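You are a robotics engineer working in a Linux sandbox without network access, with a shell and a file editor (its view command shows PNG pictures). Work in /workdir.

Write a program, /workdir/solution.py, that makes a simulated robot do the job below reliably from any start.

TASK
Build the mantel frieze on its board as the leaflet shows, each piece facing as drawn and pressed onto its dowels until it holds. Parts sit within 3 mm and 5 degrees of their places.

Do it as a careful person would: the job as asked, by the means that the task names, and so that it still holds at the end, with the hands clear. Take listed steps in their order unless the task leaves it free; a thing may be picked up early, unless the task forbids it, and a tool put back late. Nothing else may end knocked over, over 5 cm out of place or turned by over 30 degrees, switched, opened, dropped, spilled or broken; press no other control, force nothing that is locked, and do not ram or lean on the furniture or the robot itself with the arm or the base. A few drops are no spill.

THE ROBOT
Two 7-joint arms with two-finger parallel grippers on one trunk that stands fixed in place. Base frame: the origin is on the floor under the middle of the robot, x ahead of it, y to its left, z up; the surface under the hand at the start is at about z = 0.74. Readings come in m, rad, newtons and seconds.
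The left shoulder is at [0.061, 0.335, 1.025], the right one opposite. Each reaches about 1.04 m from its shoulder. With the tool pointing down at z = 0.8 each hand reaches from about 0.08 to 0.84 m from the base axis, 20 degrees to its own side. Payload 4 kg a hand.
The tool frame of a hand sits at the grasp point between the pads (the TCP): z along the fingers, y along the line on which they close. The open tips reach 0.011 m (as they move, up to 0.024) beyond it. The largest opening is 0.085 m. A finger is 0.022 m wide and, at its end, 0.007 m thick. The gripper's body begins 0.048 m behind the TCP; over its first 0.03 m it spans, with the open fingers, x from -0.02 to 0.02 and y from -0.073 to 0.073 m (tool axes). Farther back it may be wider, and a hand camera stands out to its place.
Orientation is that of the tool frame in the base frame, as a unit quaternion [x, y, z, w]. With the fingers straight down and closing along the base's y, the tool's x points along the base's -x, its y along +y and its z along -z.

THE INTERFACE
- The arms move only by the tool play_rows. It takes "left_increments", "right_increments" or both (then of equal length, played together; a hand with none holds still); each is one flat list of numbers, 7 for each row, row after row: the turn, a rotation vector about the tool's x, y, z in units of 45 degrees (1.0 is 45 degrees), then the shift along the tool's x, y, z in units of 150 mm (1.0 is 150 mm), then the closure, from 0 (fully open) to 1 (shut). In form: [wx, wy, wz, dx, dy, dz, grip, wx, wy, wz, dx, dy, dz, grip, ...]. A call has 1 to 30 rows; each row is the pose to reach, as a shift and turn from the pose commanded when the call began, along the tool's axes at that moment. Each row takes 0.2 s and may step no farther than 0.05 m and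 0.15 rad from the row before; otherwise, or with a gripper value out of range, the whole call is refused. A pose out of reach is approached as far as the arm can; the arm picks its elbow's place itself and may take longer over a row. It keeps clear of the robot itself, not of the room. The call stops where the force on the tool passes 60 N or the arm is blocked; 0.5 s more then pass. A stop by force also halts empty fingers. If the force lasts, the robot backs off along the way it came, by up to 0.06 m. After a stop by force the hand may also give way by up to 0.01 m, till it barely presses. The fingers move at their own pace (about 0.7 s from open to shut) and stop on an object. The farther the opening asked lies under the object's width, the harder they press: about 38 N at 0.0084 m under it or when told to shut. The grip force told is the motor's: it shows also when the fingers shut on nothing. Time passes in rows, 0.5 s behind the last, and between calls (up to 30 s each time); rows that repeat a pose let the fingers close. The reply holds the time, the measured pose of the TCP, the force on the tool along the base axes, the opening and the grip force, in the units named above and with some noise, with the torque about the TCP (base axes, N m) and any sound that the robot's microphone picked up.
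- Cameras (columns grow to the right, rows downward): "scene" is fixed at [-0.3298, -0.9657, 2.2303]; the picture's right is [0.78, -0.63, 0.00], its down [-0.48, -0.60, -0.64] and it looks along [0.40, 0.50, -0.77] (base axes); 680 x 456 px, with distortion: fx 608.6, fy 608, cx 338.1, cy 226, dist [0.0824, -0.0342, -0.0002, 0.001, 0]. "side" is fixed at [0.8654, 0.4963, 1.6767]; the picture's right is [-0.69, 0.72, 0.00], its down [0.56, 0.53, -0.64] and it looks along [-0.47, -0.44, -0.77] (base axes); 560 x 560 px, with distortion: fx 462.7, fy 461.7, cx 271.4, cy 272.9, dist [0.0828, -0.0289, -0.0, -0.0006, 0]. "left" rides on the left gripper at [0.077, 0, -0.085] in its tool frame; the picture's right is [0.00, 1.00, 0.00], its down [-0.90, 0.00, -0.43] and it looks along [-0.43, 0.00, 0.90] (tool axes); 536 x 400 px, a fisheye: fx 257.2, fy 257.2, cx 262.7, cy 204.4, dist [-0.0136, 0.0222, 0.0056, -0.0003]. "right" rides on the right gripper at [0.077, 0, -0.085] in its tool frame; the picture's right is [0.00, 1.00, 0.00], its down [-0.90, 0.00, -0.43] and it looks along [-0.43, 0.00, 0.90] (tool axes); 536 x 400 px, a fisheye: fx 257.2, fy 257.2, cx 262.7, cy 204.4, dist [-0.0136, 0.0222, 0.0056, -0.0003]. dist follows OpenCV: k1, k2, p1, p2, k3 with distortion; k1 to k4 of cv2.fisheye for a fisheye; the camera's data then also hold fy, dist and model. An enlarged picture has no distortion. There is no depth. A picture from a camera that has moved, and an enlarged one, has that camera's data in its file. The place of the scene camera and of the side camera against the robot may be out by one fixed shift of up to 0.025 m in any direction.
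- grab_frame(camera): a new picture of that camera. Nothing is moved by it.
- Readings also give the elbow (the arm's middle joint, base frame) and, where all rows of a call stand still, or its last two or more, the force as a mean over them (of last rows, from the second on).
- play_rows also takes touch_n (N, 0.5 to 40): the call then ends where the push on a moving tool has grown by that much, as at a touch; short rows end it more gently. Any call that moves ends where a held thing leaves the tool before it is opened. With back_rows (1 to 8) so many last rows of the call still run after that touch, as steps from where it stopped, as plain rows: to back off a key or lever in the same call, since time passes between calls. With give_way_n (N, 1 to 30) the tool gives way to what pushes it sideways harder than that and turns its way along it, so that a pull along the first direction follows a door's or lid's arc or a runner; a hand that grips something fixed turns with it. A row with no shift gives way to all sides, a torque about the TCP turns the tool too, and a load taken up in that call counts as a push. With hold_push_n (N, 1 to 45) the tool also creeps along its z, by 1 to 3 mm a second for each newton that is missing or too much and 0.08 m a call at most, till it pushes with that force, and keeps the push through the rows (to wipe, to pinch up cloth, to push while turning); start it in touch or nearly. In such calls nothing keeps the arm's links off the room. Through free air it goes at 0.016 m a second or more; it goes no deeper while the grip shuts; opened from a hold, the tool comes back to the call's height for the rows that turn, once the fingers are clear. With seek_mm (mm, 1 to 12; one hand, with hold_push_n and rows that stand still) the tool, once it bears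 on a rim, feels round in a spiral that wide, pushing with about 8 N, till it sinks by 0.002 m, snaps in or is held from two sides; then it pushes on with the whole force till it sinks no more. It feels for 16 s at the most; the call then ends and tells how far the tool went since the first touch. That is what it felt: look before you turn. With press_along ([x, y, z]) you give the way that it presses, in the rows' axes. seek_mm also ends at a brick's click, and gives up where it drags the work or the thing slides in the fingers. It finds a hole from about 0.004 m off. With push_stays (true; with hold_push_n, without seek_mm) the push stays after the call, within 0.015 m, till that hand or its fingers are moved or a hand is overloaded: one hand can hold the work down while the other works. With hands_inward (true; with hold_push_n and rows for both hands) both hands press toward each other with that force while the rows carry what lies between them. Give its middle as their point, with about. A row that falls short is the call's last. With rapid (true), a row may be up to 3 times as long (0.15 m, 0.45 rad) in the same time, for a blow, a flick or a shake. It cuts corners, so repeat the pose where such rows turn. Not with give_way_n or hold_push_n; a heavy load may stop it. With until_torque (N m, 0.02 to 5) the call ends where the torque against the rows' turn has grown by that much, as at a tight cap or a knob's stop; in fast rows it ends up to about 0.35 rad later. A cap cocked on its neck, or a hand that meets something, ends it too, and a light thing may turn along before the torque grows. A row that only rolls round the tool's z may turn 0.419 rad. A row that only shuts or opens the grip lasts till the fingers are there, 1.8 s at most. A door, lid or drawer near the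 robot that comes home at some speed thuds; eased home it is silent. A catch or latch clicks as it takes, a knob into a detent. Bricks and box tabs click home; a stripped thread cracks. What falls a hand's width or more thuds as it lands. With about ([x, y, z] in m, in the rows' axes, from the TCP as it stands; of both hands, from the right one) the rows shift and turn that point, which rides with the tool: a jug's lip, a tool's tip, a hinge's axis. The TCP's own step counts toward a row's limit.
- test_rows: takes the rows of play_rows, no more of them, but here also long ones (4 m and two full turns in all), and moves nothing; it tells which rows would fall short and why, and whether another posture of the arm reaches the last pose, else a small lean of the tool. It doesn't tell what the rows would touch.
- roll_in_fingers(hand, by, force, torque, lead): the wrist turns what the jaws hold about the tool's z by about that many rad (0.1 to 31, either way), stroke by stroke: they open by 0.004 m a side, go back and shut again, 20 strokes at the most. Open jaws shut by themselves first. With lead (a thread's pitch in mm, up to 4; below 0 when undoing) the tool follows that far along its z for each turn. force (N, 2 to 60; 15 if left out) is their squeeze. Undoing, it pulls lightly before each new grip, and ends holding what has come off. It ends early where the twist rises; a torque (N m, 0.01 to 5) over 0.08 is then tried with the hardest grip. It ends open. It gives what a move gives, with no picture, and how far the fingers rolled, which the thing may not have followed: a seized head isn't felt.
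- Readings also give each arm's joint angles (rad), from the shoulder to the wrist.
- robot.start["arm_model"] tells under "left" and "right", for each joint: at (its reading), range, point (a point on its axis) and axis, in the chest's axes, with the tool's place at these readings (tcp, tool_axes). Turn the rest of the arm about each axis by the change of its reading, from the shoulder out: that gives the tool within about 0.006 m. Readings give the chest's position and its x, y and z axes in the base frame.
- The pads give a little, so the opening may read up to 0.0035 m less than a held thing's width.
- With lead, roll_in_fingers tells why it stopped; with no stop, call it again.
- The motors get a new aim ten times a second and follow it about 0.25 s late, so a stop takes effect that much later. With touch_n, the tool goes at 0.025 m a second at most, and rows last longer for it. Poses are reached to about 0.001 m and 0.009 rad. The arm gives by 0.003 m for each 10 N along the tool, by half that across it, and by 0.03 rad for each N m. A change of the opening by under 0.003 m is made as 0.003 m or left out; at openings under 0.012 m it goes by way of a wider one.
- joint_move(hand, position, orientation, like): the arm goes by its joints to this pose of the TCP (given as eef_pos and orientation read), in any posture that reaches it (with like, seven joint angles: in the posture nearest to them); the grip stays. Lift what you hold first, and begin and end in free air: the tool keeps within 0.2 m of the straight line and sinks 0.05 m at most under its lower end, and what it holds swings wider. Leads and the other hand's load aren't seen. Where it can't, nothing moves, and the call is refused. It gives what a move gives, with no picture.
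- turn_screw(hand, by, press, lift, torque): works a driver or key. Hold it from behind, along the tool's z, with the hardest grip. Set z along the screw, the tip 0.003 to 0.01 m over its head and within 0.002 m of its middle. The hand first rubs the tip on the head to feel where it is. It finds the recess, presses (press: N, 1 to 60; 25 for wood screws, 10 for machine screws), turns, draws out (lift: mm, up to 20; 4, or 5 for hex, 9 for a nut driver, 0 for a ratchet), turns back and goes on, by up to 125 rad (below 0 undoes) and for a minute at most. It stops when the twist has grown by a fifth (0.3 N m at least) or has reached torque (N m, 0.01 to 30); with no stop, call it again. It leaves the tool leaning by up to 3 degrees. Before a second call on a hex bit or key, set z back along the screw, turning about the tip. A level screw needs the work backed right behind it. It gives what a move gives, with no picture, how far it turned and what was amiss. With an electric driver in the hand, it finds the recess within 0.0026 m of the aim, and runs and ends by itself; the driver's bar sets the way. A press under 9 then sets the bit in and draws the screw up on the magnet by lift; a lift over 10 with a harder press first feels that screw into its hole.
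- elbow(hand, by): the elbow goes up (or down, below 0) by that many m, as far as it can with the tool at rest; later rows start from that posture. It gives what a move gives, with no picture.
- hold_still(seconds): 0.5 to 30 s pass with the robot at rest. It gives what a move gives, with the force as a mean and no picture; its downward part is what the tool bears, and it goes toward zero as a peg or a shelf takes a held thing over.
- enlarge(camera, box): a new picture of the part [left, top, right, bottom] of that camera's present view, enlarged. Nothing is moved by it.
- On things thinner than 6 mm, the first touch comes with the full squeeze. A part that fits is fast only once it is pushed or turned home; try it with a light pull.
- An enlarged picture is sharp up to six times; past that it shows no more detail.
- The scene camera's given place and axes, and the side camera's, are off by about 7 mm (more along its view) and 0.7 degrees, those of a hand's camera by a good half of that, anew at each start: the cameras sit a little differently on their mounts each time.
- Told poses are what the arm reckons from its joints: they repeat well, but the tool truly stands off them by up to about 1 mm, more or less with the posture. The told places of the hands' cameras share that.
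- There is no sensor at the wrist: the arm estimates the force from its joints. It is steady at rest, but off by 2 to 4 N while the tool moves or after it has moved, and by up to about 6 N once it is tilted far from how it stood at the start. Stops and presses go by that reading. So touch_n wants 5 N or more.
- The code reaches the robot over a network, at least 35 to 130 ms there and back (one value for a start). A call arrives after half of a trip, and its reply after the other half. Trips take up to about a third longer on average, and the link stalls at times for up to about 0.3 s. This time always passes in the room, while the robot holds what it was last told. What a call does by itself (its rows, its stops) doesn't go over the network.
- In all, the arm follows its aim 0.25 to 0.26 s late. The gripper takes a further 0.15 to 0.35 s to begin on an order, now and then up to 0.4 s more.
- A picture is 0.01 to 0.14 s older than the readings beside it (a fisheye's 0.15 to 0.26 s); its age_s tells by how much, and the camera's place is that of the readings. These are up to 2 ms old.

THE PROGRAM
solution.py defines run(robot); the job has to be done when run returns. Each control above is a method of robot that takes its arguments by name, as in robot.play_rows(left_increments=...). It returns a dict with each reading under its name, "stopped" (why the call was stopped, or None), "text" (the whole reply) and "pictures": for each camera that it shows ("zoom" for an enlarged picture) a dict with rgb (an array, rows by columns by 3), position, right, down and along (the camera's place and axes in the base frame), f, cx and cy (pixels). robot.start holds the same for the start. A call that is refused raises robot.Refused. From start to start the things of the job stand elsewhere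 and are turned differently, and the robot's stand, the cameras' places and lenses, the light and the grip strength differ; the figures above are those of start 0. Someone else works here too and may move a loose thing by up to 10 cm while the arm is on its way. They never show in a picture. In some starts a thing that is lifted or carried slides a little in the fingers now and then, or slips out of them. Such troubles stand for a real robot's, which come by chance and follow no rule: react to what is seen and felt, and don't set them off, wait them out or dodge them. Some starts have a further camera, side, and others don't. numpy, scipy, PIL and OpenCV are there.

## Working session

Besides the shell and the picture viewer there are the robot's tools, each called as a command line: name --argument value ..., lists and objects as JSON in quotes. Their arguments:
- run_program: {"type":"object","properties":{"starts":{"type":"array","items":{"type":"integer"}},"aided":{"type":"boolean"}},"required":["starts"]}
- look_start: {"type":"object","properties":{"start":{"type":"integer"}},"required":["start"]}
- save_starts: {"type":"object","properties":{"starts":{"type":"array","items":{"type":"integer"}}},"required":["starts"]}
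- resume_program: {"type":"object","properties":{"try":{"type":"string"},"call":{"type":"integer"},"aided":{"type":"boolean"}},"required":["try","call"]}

Start 0 reads:
time: 0.0
left_eef_pos: [0.4427, 0.1241, 1.0676]
left_orientation: [0.0, 1.0, 0.0, 0.0]
left_force: [0.0, 0.0, 0.0]
left_wrist_torque: [0.0, 0.0, 0.0]
left_gripper_width: 0.0853
left_finger_force: 0.1
left_joint angles: [0.122, 0.347, -0.534, 1.415, 0.176, 1.424, 2.485]
left_elbow: [0.2, 0.3189, 1.421]
right_eef_pos: [0.4562, -0.295, 1.0473]
right_orientation: [0.001, 1.0, -0.001, 0.0]
right_force: [0.0, 0.0, 0.0]
right_wrist_torque: [0.0, 0.0, 0.0]
right_gripper_width: 0.0853
right_finger_force: 0.0
right_joint angles: [-0.775, 0.637, -1.496, 1.569, 0.637, 1.529, 2.405]
right_elbow: [0.2272, -0.509, 1.367]
chest position: [0.0001, 0.0, 1.025]
chest axes: [[1.0, -0.0002, 0.0], [0.0002, 1.0, 0.0], [0.0, 0.0, 1.0]]
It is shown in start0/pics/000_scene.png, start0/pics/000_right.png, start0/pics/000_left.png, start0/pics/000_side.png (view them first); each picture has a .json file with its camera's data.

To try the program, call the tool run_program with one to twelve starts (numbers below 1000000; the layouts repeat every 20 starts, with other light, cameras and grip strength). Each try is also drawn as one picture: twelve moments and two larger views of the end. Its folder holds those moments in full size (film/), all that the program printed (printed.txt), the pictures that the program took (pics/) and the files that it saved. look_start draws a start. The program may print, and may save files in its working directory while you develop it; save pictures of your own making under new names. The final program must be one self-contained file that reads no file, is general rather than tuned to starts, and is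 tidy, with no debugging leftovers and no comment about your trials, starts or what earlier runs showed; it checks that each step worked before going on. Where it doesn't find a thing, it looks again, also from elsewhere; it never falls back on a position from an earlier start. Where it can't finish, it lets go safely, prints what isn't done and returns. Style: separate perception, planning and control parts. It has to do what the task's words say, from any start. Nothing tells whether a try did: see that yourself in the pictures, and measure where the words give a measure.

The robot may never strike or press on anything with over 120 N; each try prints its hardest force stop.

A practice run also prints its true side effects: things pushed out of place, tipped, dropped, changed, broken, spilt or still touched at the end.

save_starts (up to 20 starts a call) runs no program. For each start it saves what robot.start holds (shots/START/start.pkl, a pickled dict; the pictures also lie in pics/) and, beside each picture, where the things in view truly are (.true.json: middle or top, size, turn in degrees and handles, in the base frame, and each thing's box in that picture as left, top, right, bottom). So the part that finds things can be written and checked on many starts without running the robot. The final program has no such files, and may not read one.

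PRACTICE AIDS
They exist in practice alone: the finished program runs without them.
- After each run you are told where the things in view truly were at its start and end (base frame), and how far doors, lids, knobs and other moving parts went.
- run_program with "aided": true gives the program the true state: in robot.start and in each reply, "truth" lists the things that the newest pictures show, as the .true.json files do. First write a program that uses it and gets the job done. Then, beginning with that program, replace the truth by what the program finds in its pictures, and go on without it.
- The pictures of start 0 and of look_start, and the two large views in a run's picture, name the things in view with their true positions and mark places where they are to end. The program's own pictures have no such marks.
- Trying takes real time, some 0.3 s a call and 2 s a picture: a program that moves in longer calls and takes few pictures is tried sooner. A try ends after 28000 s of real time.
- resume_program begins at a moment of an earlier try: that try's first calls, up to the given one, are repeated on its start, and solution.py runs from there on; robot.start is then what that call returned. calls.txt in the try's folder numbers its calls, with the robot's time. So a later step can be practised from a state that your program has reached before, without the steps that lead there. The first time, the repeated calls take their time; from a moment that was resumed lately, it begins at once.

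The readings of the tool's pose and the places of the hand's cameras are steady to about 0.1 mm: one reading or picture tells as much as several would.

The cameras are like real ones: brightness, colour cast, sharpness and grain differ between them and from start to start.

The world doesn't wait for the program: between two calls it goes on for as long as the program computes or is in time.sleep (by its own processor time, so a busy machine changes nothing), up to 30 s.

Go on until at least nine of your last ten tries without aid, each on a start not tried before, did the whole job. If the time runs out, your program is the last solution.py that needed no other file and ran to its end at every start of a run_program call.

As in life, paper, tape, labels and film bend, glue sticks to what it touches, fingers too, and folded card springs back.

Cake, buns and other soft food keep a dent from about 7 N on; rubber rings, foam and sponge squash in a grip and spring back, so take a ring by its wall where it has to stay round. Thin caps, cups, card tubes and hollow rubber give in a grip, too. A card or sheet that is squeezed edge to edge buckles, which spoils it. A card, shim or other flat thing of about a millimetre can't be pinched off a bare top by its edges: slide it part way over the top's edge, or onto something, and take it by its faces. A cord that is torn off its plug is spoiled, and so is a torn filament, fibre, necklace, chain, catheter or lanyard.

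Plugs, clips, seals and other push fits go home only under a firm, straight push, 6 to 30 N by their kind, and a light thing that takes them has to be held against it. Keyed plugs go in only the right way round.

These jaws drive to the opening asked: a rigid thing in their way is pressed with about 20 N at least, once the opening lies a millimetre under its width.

```bash
cd /workdir; ls -laR . | head -50; cat start0/pics/*.json; nproc; free -g; python3 -V; pip list 2>/dev/null
```

```text
.:
total 16
drwxr-xr-x  4 agent agent 4096 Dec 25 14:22 .
drwxr-xr-x 22 root  root  4096 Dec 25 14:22 ..
drwxr-xr-x  2 agent agent 4096 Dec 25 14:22 pics
drwxr-xr-x  3 agent agent 4096 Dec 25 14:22 start0

./pics:
total 8
drwxr-xr-x 2 agent agent 4096 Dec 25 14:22 .
drwxr-xr-x 4 agent agent 4096 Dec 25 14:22 ..

./start0:
total 12
drwxr-xr-x 3 agent agent 4096 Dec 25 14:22 .
drwxr-xr-x 4 agent agent 4096 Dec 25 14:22 ..
drwxr-xr-x 2 agent agent 4096 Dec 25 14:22 pics

./start0/pics:
total 1532
drwxr-xr-x 2 agent agent   4096 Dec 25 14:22 .
drwxr-xr-x 3 agent agent   4096 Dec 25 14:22 ..
-rw-r--r-- 1 agent agent    270 Jan  1  1970 000_left.json
-rw-r--r-- 1 agent agent 304246 Jan  1  1970 000_left.png
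-rw-r--r-- 1 agent agent    275 Jan  1  1970 000_right.json
-rw-r--r-- 1 agent agent 317437 Jan  1  1970 000_right.png
-rw-r--r-- 1 agent agent    277 Jan  1  1970 000_scene.json
-rw-r--r-- 1 agent agent 451006 Jan  1  1970 000_scene.png
-rw-r--r-- 1 agent agent    274 Jan  1  1970 000_side.json
-rw-r--r-- 1 agent agent 460307 Jan  1  1970 000_side.png
{"position": [0.366, 0.1242, 1.152], "right": [0.0005, 1.0, -0.0005], "down": [0.903, -0.0002, 0.4295], "along": [0.4295, -0.0006, -0.903], "f": 257.2, "cx": 262.7, "cy": 204.4, "fy": 257.2, "dist": [-0.0136, 0.0222, 0.0056, -0.0003], "model": "fisheye", "age_s": 0.229}{"position": [0.3808, -0.2947, 1.1314], "right": [0.0015, 1.0, -0.0019], "down": [0.9034, -0.0005, 0.4288], "along": [0.4288, -0.0023, -0.9034], "f": 257.2, "cx": 262.7, "cy": 204.4, "fy": 257.2, "dist": [-0.0136, 0.0222, 0.0056, -0.0003], "model": "fisheye", "age_s": 0.228}{"position": [-0.3298, -0.9657, 2.2303], "right": [0.7779, -0.6284, 0.0], "down": [-0.4823, -0.597, -0.6411], "along": [0.4029, 0.4987, -0.7675], "f": 608.6, "cx": 338.1, "cy": 226.0, "fy": 608.0, "dist": [0.0824, -0.0342, -0.0002, 0.001, 0], "model": "radial", "age_s": 0.065}{"position": [0.8654, 0.4963, 1.6767], "right": [-0.6889, 0.7249, 0.0], "down": [0.5559, 0.5284, -0.6417], "along": [-0.4651, -0.4421, -0.767], "f": 462.7, "cx": 271.4, "cy": 272.9, "fy": 461.7, "dist": [0.0828, -0.0289, -0.0, -0.0006, 0], "model": "radial", "age_s": 0.098}2
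               total        used        free      shared  buff/cache   available
Mem:               3           0           3           0           0           3
Swap:              0           0           0
Python 3.13.15
```

View /workdir/start0/pics/000_scene.png

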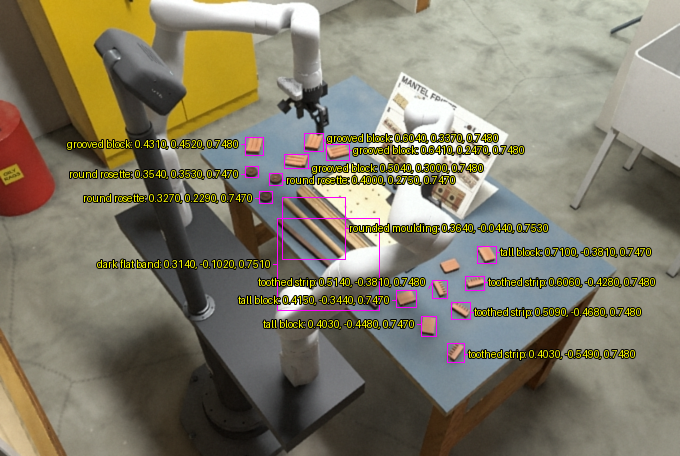

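View /workdir/start0/pics/000_right.png

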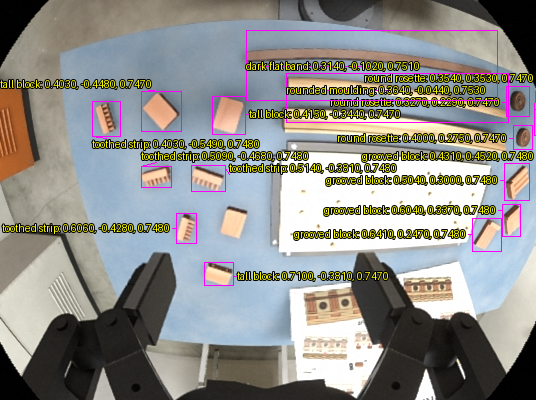

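View /workdir/start0/pics/000_left.png

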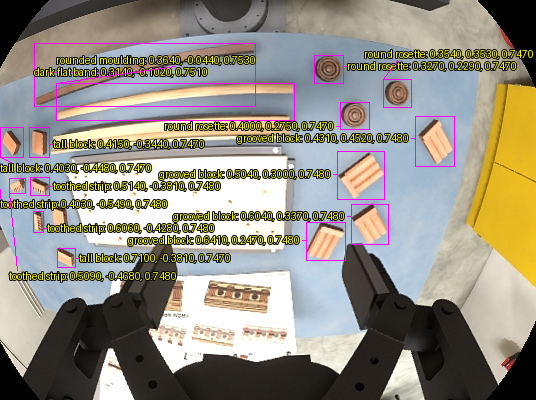

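View /workdir/start0/pics/000_side.png

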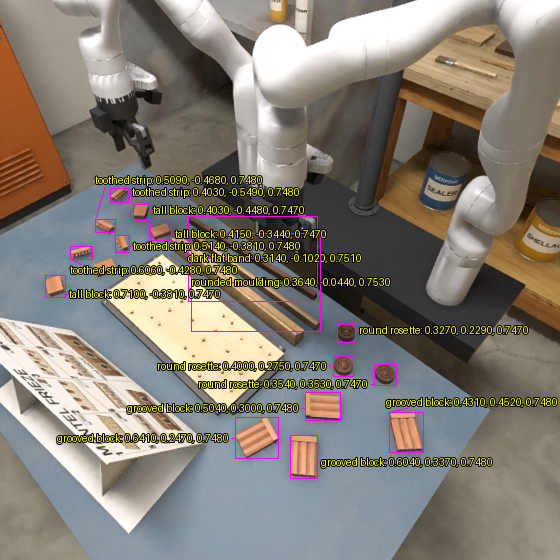

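save_starts --starts '[0,1,2,3,4,5,6,7,8,9,10,11,12,13,14,15,16,17,18,19]'

```text
shots/0: start.pkl, pics/000_scene.true.json, pics/000_right.true.json, pics/000_left.true.json, pics/000_side.true.json
shots/1: start.pkl, pics/000_scene.true.json, pics/000_right.true.json, pics/000_left.true.json, pics/000_side.true.json
shots/2: start.pkl, pics/000_scene.true.json, pics/000_right.true.json, pics/000_left.true.json, pics/000_side.true.json
shots/3: start.pkl, pics/000_scene.true.json, pics/000_right.true.json, pics/000_left.true.json, pics/000_side.true.json
shots/4: start.pkl, pics/000_scene.true.json, pics/000_right.true.json, pics/000_left.true.json, pics/000_side.true.json
shots/5: start.pkl, pics/000_scene.true.json, pics/000_right.true.json, pics/000_left.true.json, pics/000_side.true.json
shots/6: start.pkl, pics/000_scene.true.json, pics/000_right.true.json, pics/000_left.true.json, pics/000_side.true.json
shots/7: start.pkl, pics/000_scene.true.json, pics/000_right.true.json, pics/000_left.true.json, pics/000_side.true.json
shots/8: start.pkl, pics/000_scene.true.json, pics/000_right.true.json, pics/000_left.true.json, pics/000_side.true.json
shots/9: start.pkl, pics/000_scene.true.json, pics/000_right.true.json, pics/000_left.true.json, pics/000_side.true.json
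shots/10: start.pkl, pics/000_scene.true.json, pics/000_right.true.json, pics/000_left.true.json, pics/000_side.true.json
shots/11: start.pkl, pics/000_scene.true.json, pics/000_right.true.json, pics/000_left.true.json, pics/000_side.true.json
shots/12: start.pkl, pics/000_scene.true.json, pics/000_right.true.json, pics/000_left.true.json, pics/000_side.true.json
shots/13: start.pkl, pics/000_scene.true.json, pics/000_right.true.json, pics/000_left.true.json, pics/000_side.true.json
shots/14: start.pkl, pics/000_scene.true.json, pics/000_right.true.json, pics/000_left.true.json, pics/000_side.true.json
shots/15: start.pkl, pics/000_scene.true.json, pics/000_right.true.json, pics/000_left.true.json, pics/000_side.true.json
shots/16: start.pkl, pics/000_scene.true.json, pics/000_right.true.json, pics/000_left.true.json, pics/000_side.true.json
shots/17: start.pkl, pics/000_scene.true.json, pics/000_right.true.json, pics/000_left.true.json, pics/000_side.true.json
shots/18: start.pkl, pics/000_scene.true.json, pics/000_right.true.json, pics/000_left.true.json, pics/000_side.true.json
shots/19: start.pkl, pics/000_scene.true.json, pics/000_right.true.json, pics/000_left.true.json, pics/000_side.true.json
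```

```bash
cd /workdir; python3 -c "
import numpy, scipy, cv2, PIL
print(numpy.__version__, scipy.__version__, cv2.__version__, PIL.__version__)
"; python3 -c "import matplotlib; print(matplotlib.__version__)"; python3 -c "import sklearn"; python3 -c "import torch"; which gcc g++ cc
```

```text
2.3.5 1.16.1 4.12.0 12.3.0Traceback (most recent call last):
  File "<string>", line 1, in <module>
    import matplotlib; print(matplotlib.__version__)
    ^^^^^^^^^^^^^^^^^
ModuleNotFoundError: No module named 'matplotlib'
Traceback (most recent call last):
  File "<string>", line 1, in <module>
    import sklearn
ModuleNotFoundError: No module named 'sklearn'
Traceback (most recent call last):
  File "<string>", line 1, in <module>
    import torch
ModuleNotFoundError: No module named 'torch'
which: no gcc in (/usr/local/sbin:/usr/local/bin:/usr/sbin:/usr/bin:/sbin:/bin)
which: no g++ in (/usr/local/sbin:/usr/local/bin:/usr/sbin:/usr/bin:/sbin:/bin)
which: no cc in (/usr/local/sbin:/usr/local/bin:/usr/sbin:/usr/bin:/sbin:/bin)
```

```bash
cd /workdir; ls -R shots/0 shots/1; cat shots/0/pics/000_scene.true.json; echo; cat shots/0/pics/000_left.true.json; echo; python3 -c "
import pickle
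d=pickle.load(open('shots/0/start.pkl','rb'))
for k,v in d.items():
    if k=='pictures':
        for c,p in v.items(): print(c,{a:(b if a!='rgb' else b.shape) for a,b in p.items()})
    else: print(k,repr(v))
"
```

```text
shots/0:
pics
start.pkl

shots/0/pics:
000_left.json
000_left.png
000_left.true.json
000_right.json
000_right.png
000_right.true.json
000_scene.json
000_scene.png
000_scene.true.json
000_side.json
000_side.png
000_side.true.json

shots/1:
pics
start.pkl

shots/1/pics:
000_left.json
000_left.png
000_left.true.json
000_right.json
000_right.png
000_right.true.json
000_scene.json
000_scene.png
000_scene.true.json
000_side.json
000_side.png
000_side.true.json
{"time_s": 0.0, "things": [{"name": "grooved block", "centre": [0.431, 0.452, 0.748], "size": [0.048, 0.07, 0.017], "yaw": 136.0, "tilt": 0, "foot_top_z": [0.74, 0.757], "box": [245, 137, 263, 155]}, {"name": "grooved block", "centre": [0.504, 0.3, 0.748], "size": [0.048, 0.07, 0.017], "yaw": -140.0, "tilt": 0, "foot_top_z": [0.74, 0.757], "box": [284, 154, 308, 168]}, {"name": "grooved block", "centre": [0.604, 0.337, 0.748], "size": [0.048, 0.07, 0.017], "yaw": 129.0, "tilt": 0, "foot_top_z": [0.74, 0.757], "box": [304, 133, 323, 151]}, {"name": "grooved block", "centre": [0.641, 0.247, 0.748], "size": [0.048, 0.07, 0.017], "yaw": 71.0, "tilt": 0, "foot_top_z": [0.74, 0.757], "box": [326, 144, 349, 160]}, {"name": "round rosette", "centre": [0.4, 0.275, 0.747], "size": [0.042, 0.042, 0.014], "yaw": -64.0, "tilt": 0, "foot_top_z": [0.74, 0.753], "box": [269, 173, 282, 185]}, {"name": "round rosette", "centre": [0.327, 0.229, 0.747], "size": [0.042, 0.042, 0.014], "yaw": 8.0, "tilt": 0, "foot_top_z": [0.74, 0.753], "box": [259, 191, 272, 203]}, {"name": "round rosette", "centre": [0.354, 0.353, 0.747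], "size": [0.042, 0.042, 0.014], "yaw": -95.0, "tilt": 0, "foot_top_z": [0.74, 0.753], "box": [245, 166, 258, 177]}, {"name": "dark flat band", "centre": [0.314, -0.102, 0.751], "size": [0.43, 0.014, 0.022], "yaw": -86.0, "tilt": 0, "foot_top_z": [0.74, 0.762], "box": [277, 218, 379, 310]}, {"name": "toothed strip", "centre": [0.403, -0.549, 0.748], "size": [0.048, 0.023, 0.016], "yaw": -167.0, "tilt": 0, "foot_top_z": [0.74, 0.756], "box": [447, 343, 464, 362]}, {"name": "toothed strip", "centre": [0.606, -0.428, 0.748], "size": [0.048, 0.023, 0.016], "yaw": 157.0, "tilt": 0, "foot_top_z": [0.74, 0.756], "box": [465, 276, 484, 290]}, {"name": "toothed strip", "centre": [0.514, -0.381, 0.748], "size": [0.048, 0.023, 0.016], "yaw": 69.0, "tilt": 0, "foot_top_z": [0.74, 0.756], "box": [432, 280, 447, 298]}, {"name": "toothed strip", "centre": [0.509, -0.468, 0.748], "size": [0.048, 0.023, 0.016], "yaw": 102.0, "tilt": 0, "foot_top_z": [0.74, 0.756], "box": [451, 302, 470, 319]}, {"name": "rounded moulding", "centre": [0.364, -0.044, 0.753], "size": [0.43, 0.016, 0.026], "yaw": -89.0, "tilt": 0, "foot_top_z": [0.74, 0.766], "box": [282, 197, 345, 259]}, {"name": "tall block", "centre": [0.71, -0.381, 0.747], "size": [0.048, 0.014, 0.034], "yaw": 68.0, "tilt": 90, "foot_top_z": [0.74, 0.754], "box": [477, 246, 496, 263]}, {"name": "tall block", "centre": [0.415, -0.344, 0.747], "size": [0.048, 0.014, 0.034], "yaw": 162.0, "tilt": 90, "foot_top_z": [0.74, 0.754], "box": [396, 290, 416, 307]}, {"name": "tall block", "centre": [0.403, -0.448, 0.747], "size": [0.048, 0.014, 0.034], "yaw": -140.0, "tilt": 90, "foot_top_z": [0.74, 0.754], "box": [421, 316, 436, 336]}]}
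{"time_s": 0.0, "things": [{"name": "grooved block", "centre": [0.431, 0.452, 0.748], "size": [0.048, 0.07, 0.017], "yaw": 136.0, "tilt": 0, "foot_top_z": [0.74, 0.757], "box": [415, 116, 454, 166]}, {"name": "grooved block", "centre": [0.504, 0.3, 0.748], "size": [0.048, 0.07, 0.017], "yaw": -140.0, "tilt": 0, "foot_top_z": [0.74, 0.757], "box": [337, 151, 384, 199]}, {"name": "grooved block", "centre": [0.604, 0.337, 0.748], "size": [0.048, 0.07, 0.017], "yaw": 129.0, "tilt": 0, "foot_top_z": [0.74, 0.757], "box": [351, 204, 388, 244]}, {"name": "grooved block", "centre": [0.641, 0.247, 0.748], "size": [0.048, 0.07, 0.017], "yaw": 71.0, "tilt": 0, "foot_top_z": [0.74, 0.757], "box": [306, 222, 345, 260]}, {"name": "round rosette", "centre": [0.4, 0.275, 0.747], "size": [0.042, 0.042, 0.014], "yaw": -64.0, "tilt": 0, "foot_top_z": [0.74, 0.753], "box": [340, 102, 369, 129]}, {"name": "round rosette", "centre": [0.327, 0.229, 0.747], "size": [0.042, 0.042, 0.014], "yaw": 8.0, "tilt": 0, "foot_top_z": [0.74, 0.753], "box": [314, 55, 343, 83]}, {"name": "round rosette", "centre": [0.354, 0.353, 0.747], "size": [0.042, 0.042, 0.014], "yaw": -95.0, "tilt": 0, "foot_top_z": [0.74, 0.753], "box": [383, 79, 411, 107]}, {"name": "dark flat band", "centre": [0.314, -0.102, 0.751], "size": [0.43, 0.014, 0.022], "yaw": -86.0, "tilt": 0, "foot_top_z": [0.74, 0.762], "box": [34, 43, 255, 106]}, {"name": "toothed strip", "centre": [0.403, -0.549, 0.748], "size": [0.048, 0.023, 0.016], "yaw": -167.0, "tilt": 0, "foot_top_z": [0.74, 0.756], "box": [-20, 135, -2, 160]}, {"name": "toothed strip", "centre": [0.606, -0.428, 0.748], "size": [0.048, 0.023, 0.016], "yaw": 157.0, "tilt": 0, "foot_top_z": [0.74, 0.756], "box": [33, 211, 43, 232]}, {"name": "toothed strip", "centre": [0.514, -0.381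, 0.748], "size": [0.048, 0.023, 0.016], "yaw": 69.0, "tilt": 0, "foot_top_z": [0.74, 0.756], "box": [30, 177, 49, 195]}, {"name": "toothed strip", "centre": [0.509, -0.468, 0.748], "size": [0.048, 0.023, 0.016], "yaw": 102.0, "tilt": 0, "foot_top_z": [0.74, 0.756], "box": [9, 178, 25, 193]}, {"name": "rounded moulding", "centre": [0.364, -0.044, 0.753], "size": [0.43, 0.016, 0.026], "yaw": -89.0, "tilt": 0, "foot_top_z": [0.74, 0.766], "box": [56, 83, 294, 120]}, {"name": "tall block", "centre": [0.71, -0.381, 0.747], "size": [0.048, 0.014, 0.034], "yaw": 68.0, "tilt": 90, "foot_top_z": [0.74, 0.754], "box": [57, 248, 75, 267]}, {"name": "tall block", "centre": [0.415, -0.344, 0.747], "size": [0.048, 0.014, 0.034], "yaw": 162.0, "tilt": 90, "foot_top_z": [0.74, 0.754], "box": [29, 127, 49, 157]}, {"name": "tall block", "centre": [0.403, -0.448, 0.747], "size": [0.048, 0.014, 0.034], "yaw": -140.0, "tilt": 90, "foot_top_z": [0.74, 0.754], "box": [0, 127, 23, 157]}]}
stopped None
text 'time: 0.0\nleft_eef_pos: [0.4427, 0.1241, 1.0676]\nleft_orientation: [0.0, 1.0, 0.0, 0.0]\nleft_force: [0.0, 0.0, 0.0]\nleft_wrist_torque: [0.0, 0.0, 0.0]\nleft_gripper_width: 0.0853\nleft_finger_force: 0.1\nleft_joint angles: [0.122, 0.347, -0.534, 1.415, 0.176, 1.424, 2.485]\nleft_elbow: [0.2, 0.3189, 1.421]\nright_eef_pos: [0.4562, -0.295, 1.0473]\nright_orientation: [0.001, 1.0, -0.001, 0.0]\nright_force: [0.0, 0.0, 0.0]\nright_wrist_torque: [0.0, 0.0, 0.0]\nright_gripper_width: 0.0853\nright_finger_force: 0.0\nright_joint angles: [-0.775, 0.637, -1.496, 1.569, 0.637, 1.529, 2.405]\nright_elbow: [0.2272, -0.509, 1.367]\nchest position: [0.0001, 0.0, 1.025]\nchest axes: [[1.0, -0.0002, 0.0], [0.0002, 1.0, 0.0], [0.0, 0.0, 1.0]]'
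time 0.0
left_eef_pos [0.4427, 0.1241, 1.0676]
left_orientation [0.0, 1.0, 0.0, 0.0]
left_force [0.0, 0.0, 0.0]
left_wrist_torque [0.0, 0.0, 0.0]
left_gripper_width 0.0853
left_finger_force 0.1
left_joint angles [0.122, 0.347, -0.534, 1.415, 0.176, 1.424, 2.485]
left_elbow [0.2, 0.3189, 1.421]
right_eef_pos [0.4562, -0.295, 1.0473]
right_orientation [0.001, 1.0, -0.001, 0.0]
right_force [0.0, 0.0, 0.0]
right_wrist_torque [0.0, 0.0, 0.0]
right_gripper_width 0.0853
right_finger_force 0.0
right_joint angles [-0.775, 0.637, -1.496, 1.569, 0.637, 1.529, 2.405]
right_elbow [0.2272, -0.509, 1.367]
chest position [0.0001, 0.0, 1.025]
chest axes [[1.0, -0.0002, 0.0], [0.0002, 1.0, 0.0], [0.0, 0.0, 1.0]]
scene {'position': array([-0.3298, -0.9657,  2.2303]), 'right': array([ 0.7779, -0.6284,  0.    ]), 'down': array([-0.4823, -0.597 , -0.6411]), 'along': array([ 0.4029,  0.4987, -0.7675]), 'f': 608.6, 'cx': 338.1, 'cy': 226.0, 'fy': 608.0, 'dist': array([ 0.0824, -0.0342, -0.0002,  0.001 ,  0.    ]), 'model': 'radial', 'age_s': 0.065, 'rgb': (456, 680, 3)}
right {'position': array([ 0.3808, -0.2947,  1.1314]), 'right': array([ 0.0015,  1.    , -0.0019]), 'down': array([ 9.034e-01, -5.000e-04,  4.288e-01]), 'along': array([ 0.4288, -0.0023, -0.9034]), 'f': 257.2, 'cx': 262.7, 'cy': 204.4, 'fy': 257.2, 'dist': array([-0.0136,  0.0222,  0.0056, -0.0003]), 'model': 'fisheye', 'age_s': 0.228, 'rgb': (400, 536, 3)}
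left {'position': array([0.366 , 0.1242, 1.152 ]), 'right': array([ 5.e-04,  1.e+00, -5.e-04]), 'down': array([ 9.030e-01, -2.000e-04,  4.295e-01]), 'along': array([ 4.295e-01, -6.000e-04, -9.030e-01]), 'f': 257.2, 'cx': 262.7, 'cy': 204.4, 'fy': 257.2, 'dist': array([-0.0136,  0.0222,  0.0056, -0.0003]), 'model': 'fisheye', 'age_s': 0.229, 'rgb': (400, 536, 3)}
side {'position': array([0.8654, 0.4963, 1.6767]), 'right': array([-0.6889,  0.7249,  0.    ]), 'down': array([ 0.5559,  0.5284, -0.6417]), 'along': array([-0.4651, -0.4421, -0.767 ]), 'f': 462.7, 'cx': 271.4, 'cy': 272.9, 'fy': 461.7, 'dist': array([ 0.0828, -0.0289, -0.    , -0.0006,  0.    ]), 'model': 'radial', 'age_s': 0.098, 'rgb': (560, 560, 3)}
arm_model {'left': {'at': [0.12165, 0.34802, -0.53459, 1.41633, 0.17663, 1.42489, 2.48605], 'range': [[-3.05433, 3.05433], [-2.19911, 2.19911], [-3.05433, 3.05433], [0.03491, 2.53073], [-3.05433, 3.05433], [-2.04204, 2.04204], [-3.05433, 3.05433]], 'point': [[0.06, 0.33, -0.1284], [0.0607, 0.3353, 0.0], [0.1326, 0.333, 0.1978], [0.2001, 0.3192, 0.3967], [0.3599, 0.1884, 0.3675], [0.4429, 0.1243, 0.3521], [0.4428, 0.1242, 0.1847]], 'axis': [[0.0, 0.0, -1.0], [0.1214, 0.9926, 0.0], [0.3384, -0.0414, 0.9401], [0.5799, 0.7959, -0.1737], [0.7843, -0.6031, -0.1452], [0.6096, 0.7927, 0.0001], [0.0002, 0.0, -1.0]], 'slides': [False, False, False, False, False, False, False], 'tcp': [0.4428, 0.1242, 0.0426], 'tool_axes': [[-1.0, 0.0, -0.0002], [0.0, 1.0, 0.0], [0.0002, 0.0, -1.0]]}, 'right': {'at': [-0.77423, 0.63705, -1.49592, 1.56992, 0.63617, 1.52873, 2.40489], 'range': [[-3.05433, 3.05433], [-2.19911, 2.19911], [-3.05433, 3.05433], [0.03491, 2.53073], [-3.05433, 3.05433], [-2.04204, 2.04204], [-3.05433, 3.05433]], 'point': [[0.06, -0.33, -0.1284], [0.0562, -0.3338, 0.0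], [0.1413, -0.4259, 0.1691], [0.2274, -0.5095, 0.342], [0.3784, -0.3658, 0.3367], [0.4568, -0.2946, 0.3321], [0.4565, -0.2947, 0.1646]], 'axis': [[0.0, 0.0, 1.0], [0.6991, 0.715, 0.0], [-0.4253, 0.4158, -0.8039], [-0.5209, 0.6139, 0.5931], [-0.7405, -0.6706, 0.0437], [-0.6713, 0.7412, -0.0006], [0.0008, 0.0015, 1.0]], 'slides': [False, False, False, False, False, False, False], 'tcp': [0.4564, -0.2949, 0.0226], 'tool_axes': [[-1.0, 0.0008, 0.0008], [0.0008, 1.0, -0.0015], [-0.0008, -0.0015, -1.0]]}}
```

```bash
cd /workdir; mkdir -p v; cat > mont.py <<'E'
import sys, cv2, numpy as np
def mont(files, out, cols, scale=1.0):
    ims=[cv2.imread(f) if isinstance(f,str) else f for f in files]
    ims=[cv2.resize(i,None,fx=scale,fy=scale,interpolation=cv2.INTER_CUBIC if scale>1 else cv2.INTER_AREA) for i in ims if i is not None]
    h=max(i.shape[0] for i in ims); w=max(i.shape[1] for i in ims)
    rows=(len(ims)+cols-1)//cols
    M=np.zeros((rows*h,cols*w,3),np.uint8)
    for k,i in enumerate(ims):
        M[(k//cols)*h:(k//cols)*h+i.shape[0],(k%cols)*w:(k%cols)*w+i.shape[1]]=i
    cv2.imwrite(out,M)
if __name__=='__main__':
    mont(sys.argv[4:],sys.argv[1],int(sys.argv[2]),float(sys.argv[3]))
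E
python3 mont.py v/a.png 3 1 shots/{0,1,2,3,4,5,6,7,8}/pics/000_scene.png
python3 mont.py v/b.png 2 1.8 shots/0/pics/000_{left,right}.png shots/1/pics/000_{left,right}.png
python3 - <<'E'
import json,glob,collections
for s in range(20):
    T={}
    for f in glob.glob(f'shots/{s}/pics/*.true.json'):
        for t in json.load(open(f))['things']:
            T[(t['name'],tuple(t['centre']))]=t
    c=collections.Counter((t['name'],tuple(t['size']),t['tilt'],tuple(t['foot_top_z'])) for t in T.values())
    print(s,len(T))
    for k,v in sorted(c.items()): print('   ',v,k)
E
```

```text
0 16
    1 ('dark flat band', (0.43, 0.014, 0.022), 0, (0.74, 0.762))
    4 ('grooved block', (0.048, 0.07, 0.017), 0, (0.74, 0.757))
    3 ('round rosette', (0.042, 0.042, 0.014), 0, (0.74, 0.753))
    1 ('rounded moulding', (0.43, 0.016, 0.026), 0, (0.74, 0.766))
    3 ('tall block', (0.048, 0.014, 0.034), 90, (0.74, 0.754))
    4 ('toothed strip', (0.048, 0.023, 0.016), 0, (0.74, 0.756))
1 16
    1 ('dark flat band', (0.43, 0.014, 0.022), 0, (0.74, 0.762))
    4 ('grooved block', (0.048, 0.07, 0.017), 0, (0.74, 0.757))
    3 ('round rosette', (0.042, 0.042, 0.014), 0, (0.74, 0.753))
    1 ('rounded moulding', (0.43, 0.016, 0.026), 0, (0.74, 0.766))
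    3 ('tall block', (0.048, 0.014, 0.034), 90, (0.74, 0.754))
    4 ('toothed strip', (0.048, 0.023, 0.016), 0, (0.74, 0.756))
2 16
    1 ('dark flat band', (0.43, 0.014, 0.022), 0, (0.74, 0.762))
    4 ('grooved block', (0.048, 0.07, 0.017), 0, (0.74, 0.757))
    3 ('round rosette', (0.042, 0.042, 0.014), 0, (0.74, 0.753))
    1 ('rounded moulding', (0.43, 0.016, 0.026), 0, (0.74, 0.766))
    3 ('tall block', (0.048, 0.014, 0.034), 90, (0.74, 0.754))
    4 ('toothed strip', (0.048, 0.023, 0.016), 0, (0.74, 0.756))
3 16
    1 ('dark flat band', (0.43, 0.014, 0.022), 0, (0.74, 0.762))
    4 ('grooved block', (0.048, 0.07, 0.017), 0, (0.74, 0.757))
    3 ('round rosette', (0.042, 0.042, 0.014), 0, (0.74, 0.753))
    1 ('rounded moulding', (0.43, 0.016, 0.026), 0, (0.74, 0.766))
    3 ('tall block', (0.048, 0.014, 0.034), 90, (0.74, 0.754))
    4 ('toothed strip', (0.048, 0.023, 0.016), 0, (0.74, 0.756))
4 16
    1 ('dark flat band', (0.43, 0.014, 0.022), 0, (0.74, 0.762))
    4 ('grooved block', (0.048, 0.07, 0.017), 0, (0.74, 0.757))
    3 ('round rosette', (0.042, 0.042, 0.014), 0, (0.74, 0.753))
    1 ('rounded moulding', (0.43, 0.016, 0.026), 0, (0.74, 0.766))
    3 ('tall block', (0.048, 0.014, 0.034), 90, (0.74, 0.754))
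    4 ('toothed strip', (0.048, 0.023, 0.016), 0, (0.74, 0.756))
5 16
    1 ('dark flat band', (0.43, 0.014, 0.022), 0, (0.74, 0.762))
    4 ('grooved block', (0.048, 0.07, 0.017), 0, (0.74, 0.757))
    3 ('round rosette', (0.042, 0.042, 0.014), 0, (0.74, 0.753))
    1 ('rounded moulding', (0.43, 0.016, 0.026), 0, (0.74, 0.766))
    3 ('tall block', (0.048, 0.014, 0.034), 90, (0.74, 0.754))
    4 ('toothed strip', (0.048, 0.023, 0.016), 0, (0.74, 0.756))
6 16
    1 ('dark flat band', (0.43, 0.014, 0.022), 0, (0.74, 0.762))
    4 ('grooved block', (0.048, 0.07, 0.017), 0, (0.74, 0.757))
    3 ('round rosette', (0.042, 0.042, 0.014), 0, (0.74, 0.753))
    1 ('rounded moulding', (0.43, 0.016, 0.026), 0, (0.74, 0.766))
    3 ('tall block', (0.048, 0.014, 0.034), 90, (0.74, 0.754))
    4 ('toothed strip', (0.048, 0.023, 0.016), 0, (0.74, 0.756))
7 16
    1 ('dark flat band', (0.43, 0.014, 0.022), 0, (0.74, 0.762))
    4 ('grooved block', (0.048, 0.07, 0.017), 0, (0.74, 0.757))
    3 ('round rosette', (0.042, 0.042, 0.014), 0, (0.74, 0.753))
    1 ('rounded moulding', (0.43, 0.016, 0.026), 0, (0.74, 0.766))
    3 ('tall block', (0.048, 0.014, 0.034), 90, (0.74, 0.754))
    4 ('toothed strip', (0.048, 0.023, 0.016), 0, (0.74, 0.756))
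8 16
    1 ('dark flat band', (0.43, 0.014, 0.022), 0, (0.74, 0.762))
    4 ('grooved block', (0.048, 0.07, 0.017), 0, (0.74, 0.757))
    3 ('round rosette', (0.042, 0.042, 0.014), 0, (0.74, 0.753))
    1 ('rounded moulding', (0.43, 0.016, 0.026), 0, (0.74, 0.766))
    3 ('tall block', (0.048, 0.014, 0.034), 90, (0.74, 0.754))
    4 ('toothed strip', (0.048, 0.023, 0.016), 0, (0.74, 0.756))
9 16
    1 ('dark flat band', (0.43, 0.014, 0.022), 0, (0.74, 0.762))
    4 ('grooved block', (0.048, 0.07, 0.017), 0, (0.74, 0.757))
    3 ('round rosette', (0.042, 0.042, 0.014), 0, (0.74, 0.753))
    1 ('rounded moulding', (0.43, 0.016, 0.026), 0, (0.74, 0.766))
    3 ('tall block', (0.048, 0.014, 0.034), 90, (0.74, 0.754))
    4 ('toothed strip', (0.048, 0.023, 0.016), 0, (0.74, 0.756))
10 16
    1 ('dark flat band', (0.43, 0.014, 0.022), 0, (0.74, 0.762))
    4 ('grooved block', (0.048, 0.07, 0.017), 0, (0.74, 0.757))
    3 ('round rosette', (0.042, 0.042, 0.014), 0, (0.74, 0.753))
    1 ('rounded moulding', (0.43, 0.016, 0.026), 0, (0.74, 0.766))
    3 ('tall block', (0.048, 0.014, 0.034), 90, (0.74, 0.754))
    4 ('toothed strip', (0.048, 0.023, 0.016), 0, (0.74, 0.756))
11 16
    1 ('dark flat band', (0.43, 0.014, 0.022), 0, (0.74, 0.762))
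    4 ('grooved block', (0.048, 0.07, 0.017), 0, (0.74, 0.757))
    3 ('round rosette', (0.042, 0.042, 0.014), 0, (0.74, 0.753))
    1 ('rounded moulding', (0.43, 0.016, 0.026), 0, (0.74, 0.766))
    3 ('tall block', (0.048, 0.014, 0.034), 90, (0.74, 0.754))
    4 ('toothed strip', (0.048, 0.023, 0.016), 0, (0.74, 0.756))
12 16
    1 ('dark flat band', (0.43, 0.014, 0.022), 0, (0.74, 0.762))
    4 ('grooved block', (0.048, 0.07, 0.017), 0, (0.74, 0.757))
    3 ('round rosette', (0.042, 0.042, 0.014), 0, (0.74, 0.753))
    1 ('rounded moulding', (0.43, 0.016, 0.026), 0, (0.74, 0.766))
    3 ('tall block', (0.048, 0.014, 0.034), 90, (0.74, 0.754))
    4 ('toothed strip', (0.048, 0.023, 0.016), 0, (0.74, 0.756))
13 16
    1 ('dark flat band', (0.43, 0.014, 0.022), 0, (0.74, 0.762))
    4 ('grooved block', (0.048, 0.07, 0.017), 0, (0.74, 0.757))
    3 ('round rosette', (0.042, 0.042, 0.014), 0, (0.74, 0.753))
    1 ('rounded moulding', (0.43, 0.016, 0.026), 0, (0.74, 0.766))
    3 ('tall block', (0.048, 0.014, 0.034), 90, (0.74, 0.754))
    4 ('toothed strip', (0.048, 0.023, 0.016), 0, (0.74, 0.756))
14 16
    1 ('dark flat band', (0.43, 0.014, 0.022), 0, (0.74, 0.762))
    4 ('grooved block', (0.048, 0.07, 0.017), 0, (0.74, 0.757))
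    3 ('round rosette', (0.042, 0.042, 0.014), 0, (0.74, 0.753))
    1 ('rounded moulding', (0.43, 0.016, 0.026), 0, (0.74, 0.766))
    3 ('tall block', (0.048, 0.014, 0.034), 90, (0.74, 0.754))
    4 ('toothed strip', (0.048, 0.023, 0.016), 0, (0.74, 0.756))
15 16
    1 ('dark flat band', (0.43, 0.014, 0.022), 0, (0.74, 0.762))
    4 ('grooved block', (0.048, 0.07, 0.017), 0, (0.74, 0.757))
    3 ('round rosette', (0.042, 0.042, 0.014), 0, (0.74, 0.753))
    1 ('rounded moulding', (0.43, 0.016, 0.026), 0, (0.74, 0.766))
    1 ('tall block', (0.048, 0.014, 0.034), 0, (0.74, 0.774))
    2 ('tall block', (0.048, 0.014, 0.034), 90, (0.74, 0.754))
    4 ('toothed strip', (0.048, 0.023, 0.016), 0, (0.74, 0.756))
16 16
    1 ('dark flat band', (0.43, 0.014, 0.022), 0, (0.74, 0.762))
    4 ('grooved block', (0.048, 0.07, 0.017), 0, (0.74, 0.757))
    3 ('round rosette', (0.042, 0.042, 0.014), 0, (0.74, 0.753))
    1 ('rounded moulding', (0.43, 0.016, 0.026), 0, (0.74, 0.766))
    3 ('tall block', (0.048, 0.014, 0.034), 90, (0.74, 0.754))
    4 ('toothed strip', (0.048, 0.023, 0.016), 0, (0.74, 0.756))
17 16
    1 ('dark flat band', (0.43, 0.014, 0.022), 0, (0.74, 0.762))
    4 ('grooved block', (0.048, 0.07, 0.017), 0, (0.74, 0.757))
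    3 ('round rosette', (0.042, 0.042, 0.014), 0, (0.74, 0.753))
    1 ('rounded moulding', (0.43, 0.016, 0.026), 0, (0.74, 0.766))
    1 ('tall block', (0.048, 0.014, 0.034), 0, (0.74, 0.774))
    2 ('tall block', (0.048, 0.014, 0.034), 90, (0.74, 0.754))
    4 ('toothed strip', (0.048, 0.023, 0.016), 0, (0.74, 0.756))
18 16
    1 ('dark flat band', (0.43, 0.014, 0.022), 0, (0.74, 0.762))
    4 ('grooved block', (0.048, 0.07, 0.017), 0, (0.74, 0.757))
    3 ('round rosette', (0.042, 0.042, 0.014), 0, (0.74, 0.753))
    1 ('rounded moulding', (0.43, 0.016, 0.026), 0, (0.74, 0.766))
    3 ('tall block', (0.048, 0.014, 0.034), 90, (0.74, 0.754))
    4 ('toothed strip', (0.048, 0.023, 0.016), 0, (0.74, 0.756))
19 16
    1 ('dark flat band', (0.43, 0.014, 0.022), 0, (0.74, 0.762))
    4 ('grooved block', (0.048, 0.07, 0.017), 0, (0.74, 0.757))
    3 ('round rosette', (0.042, 0.042, 0.014), 0, (0.74, 0.753))
    1 ('rounded moulding', (0.43, 0.016, 0.026), 0, (0.74, 0.766))
    3 ('tall block', (0.048, 0.014, 0.034), 90, (0.74, 0.754))
    4 ('toothed strip', (0.048, 0.023, 0.016), 0, (0.74, 0.756))
```

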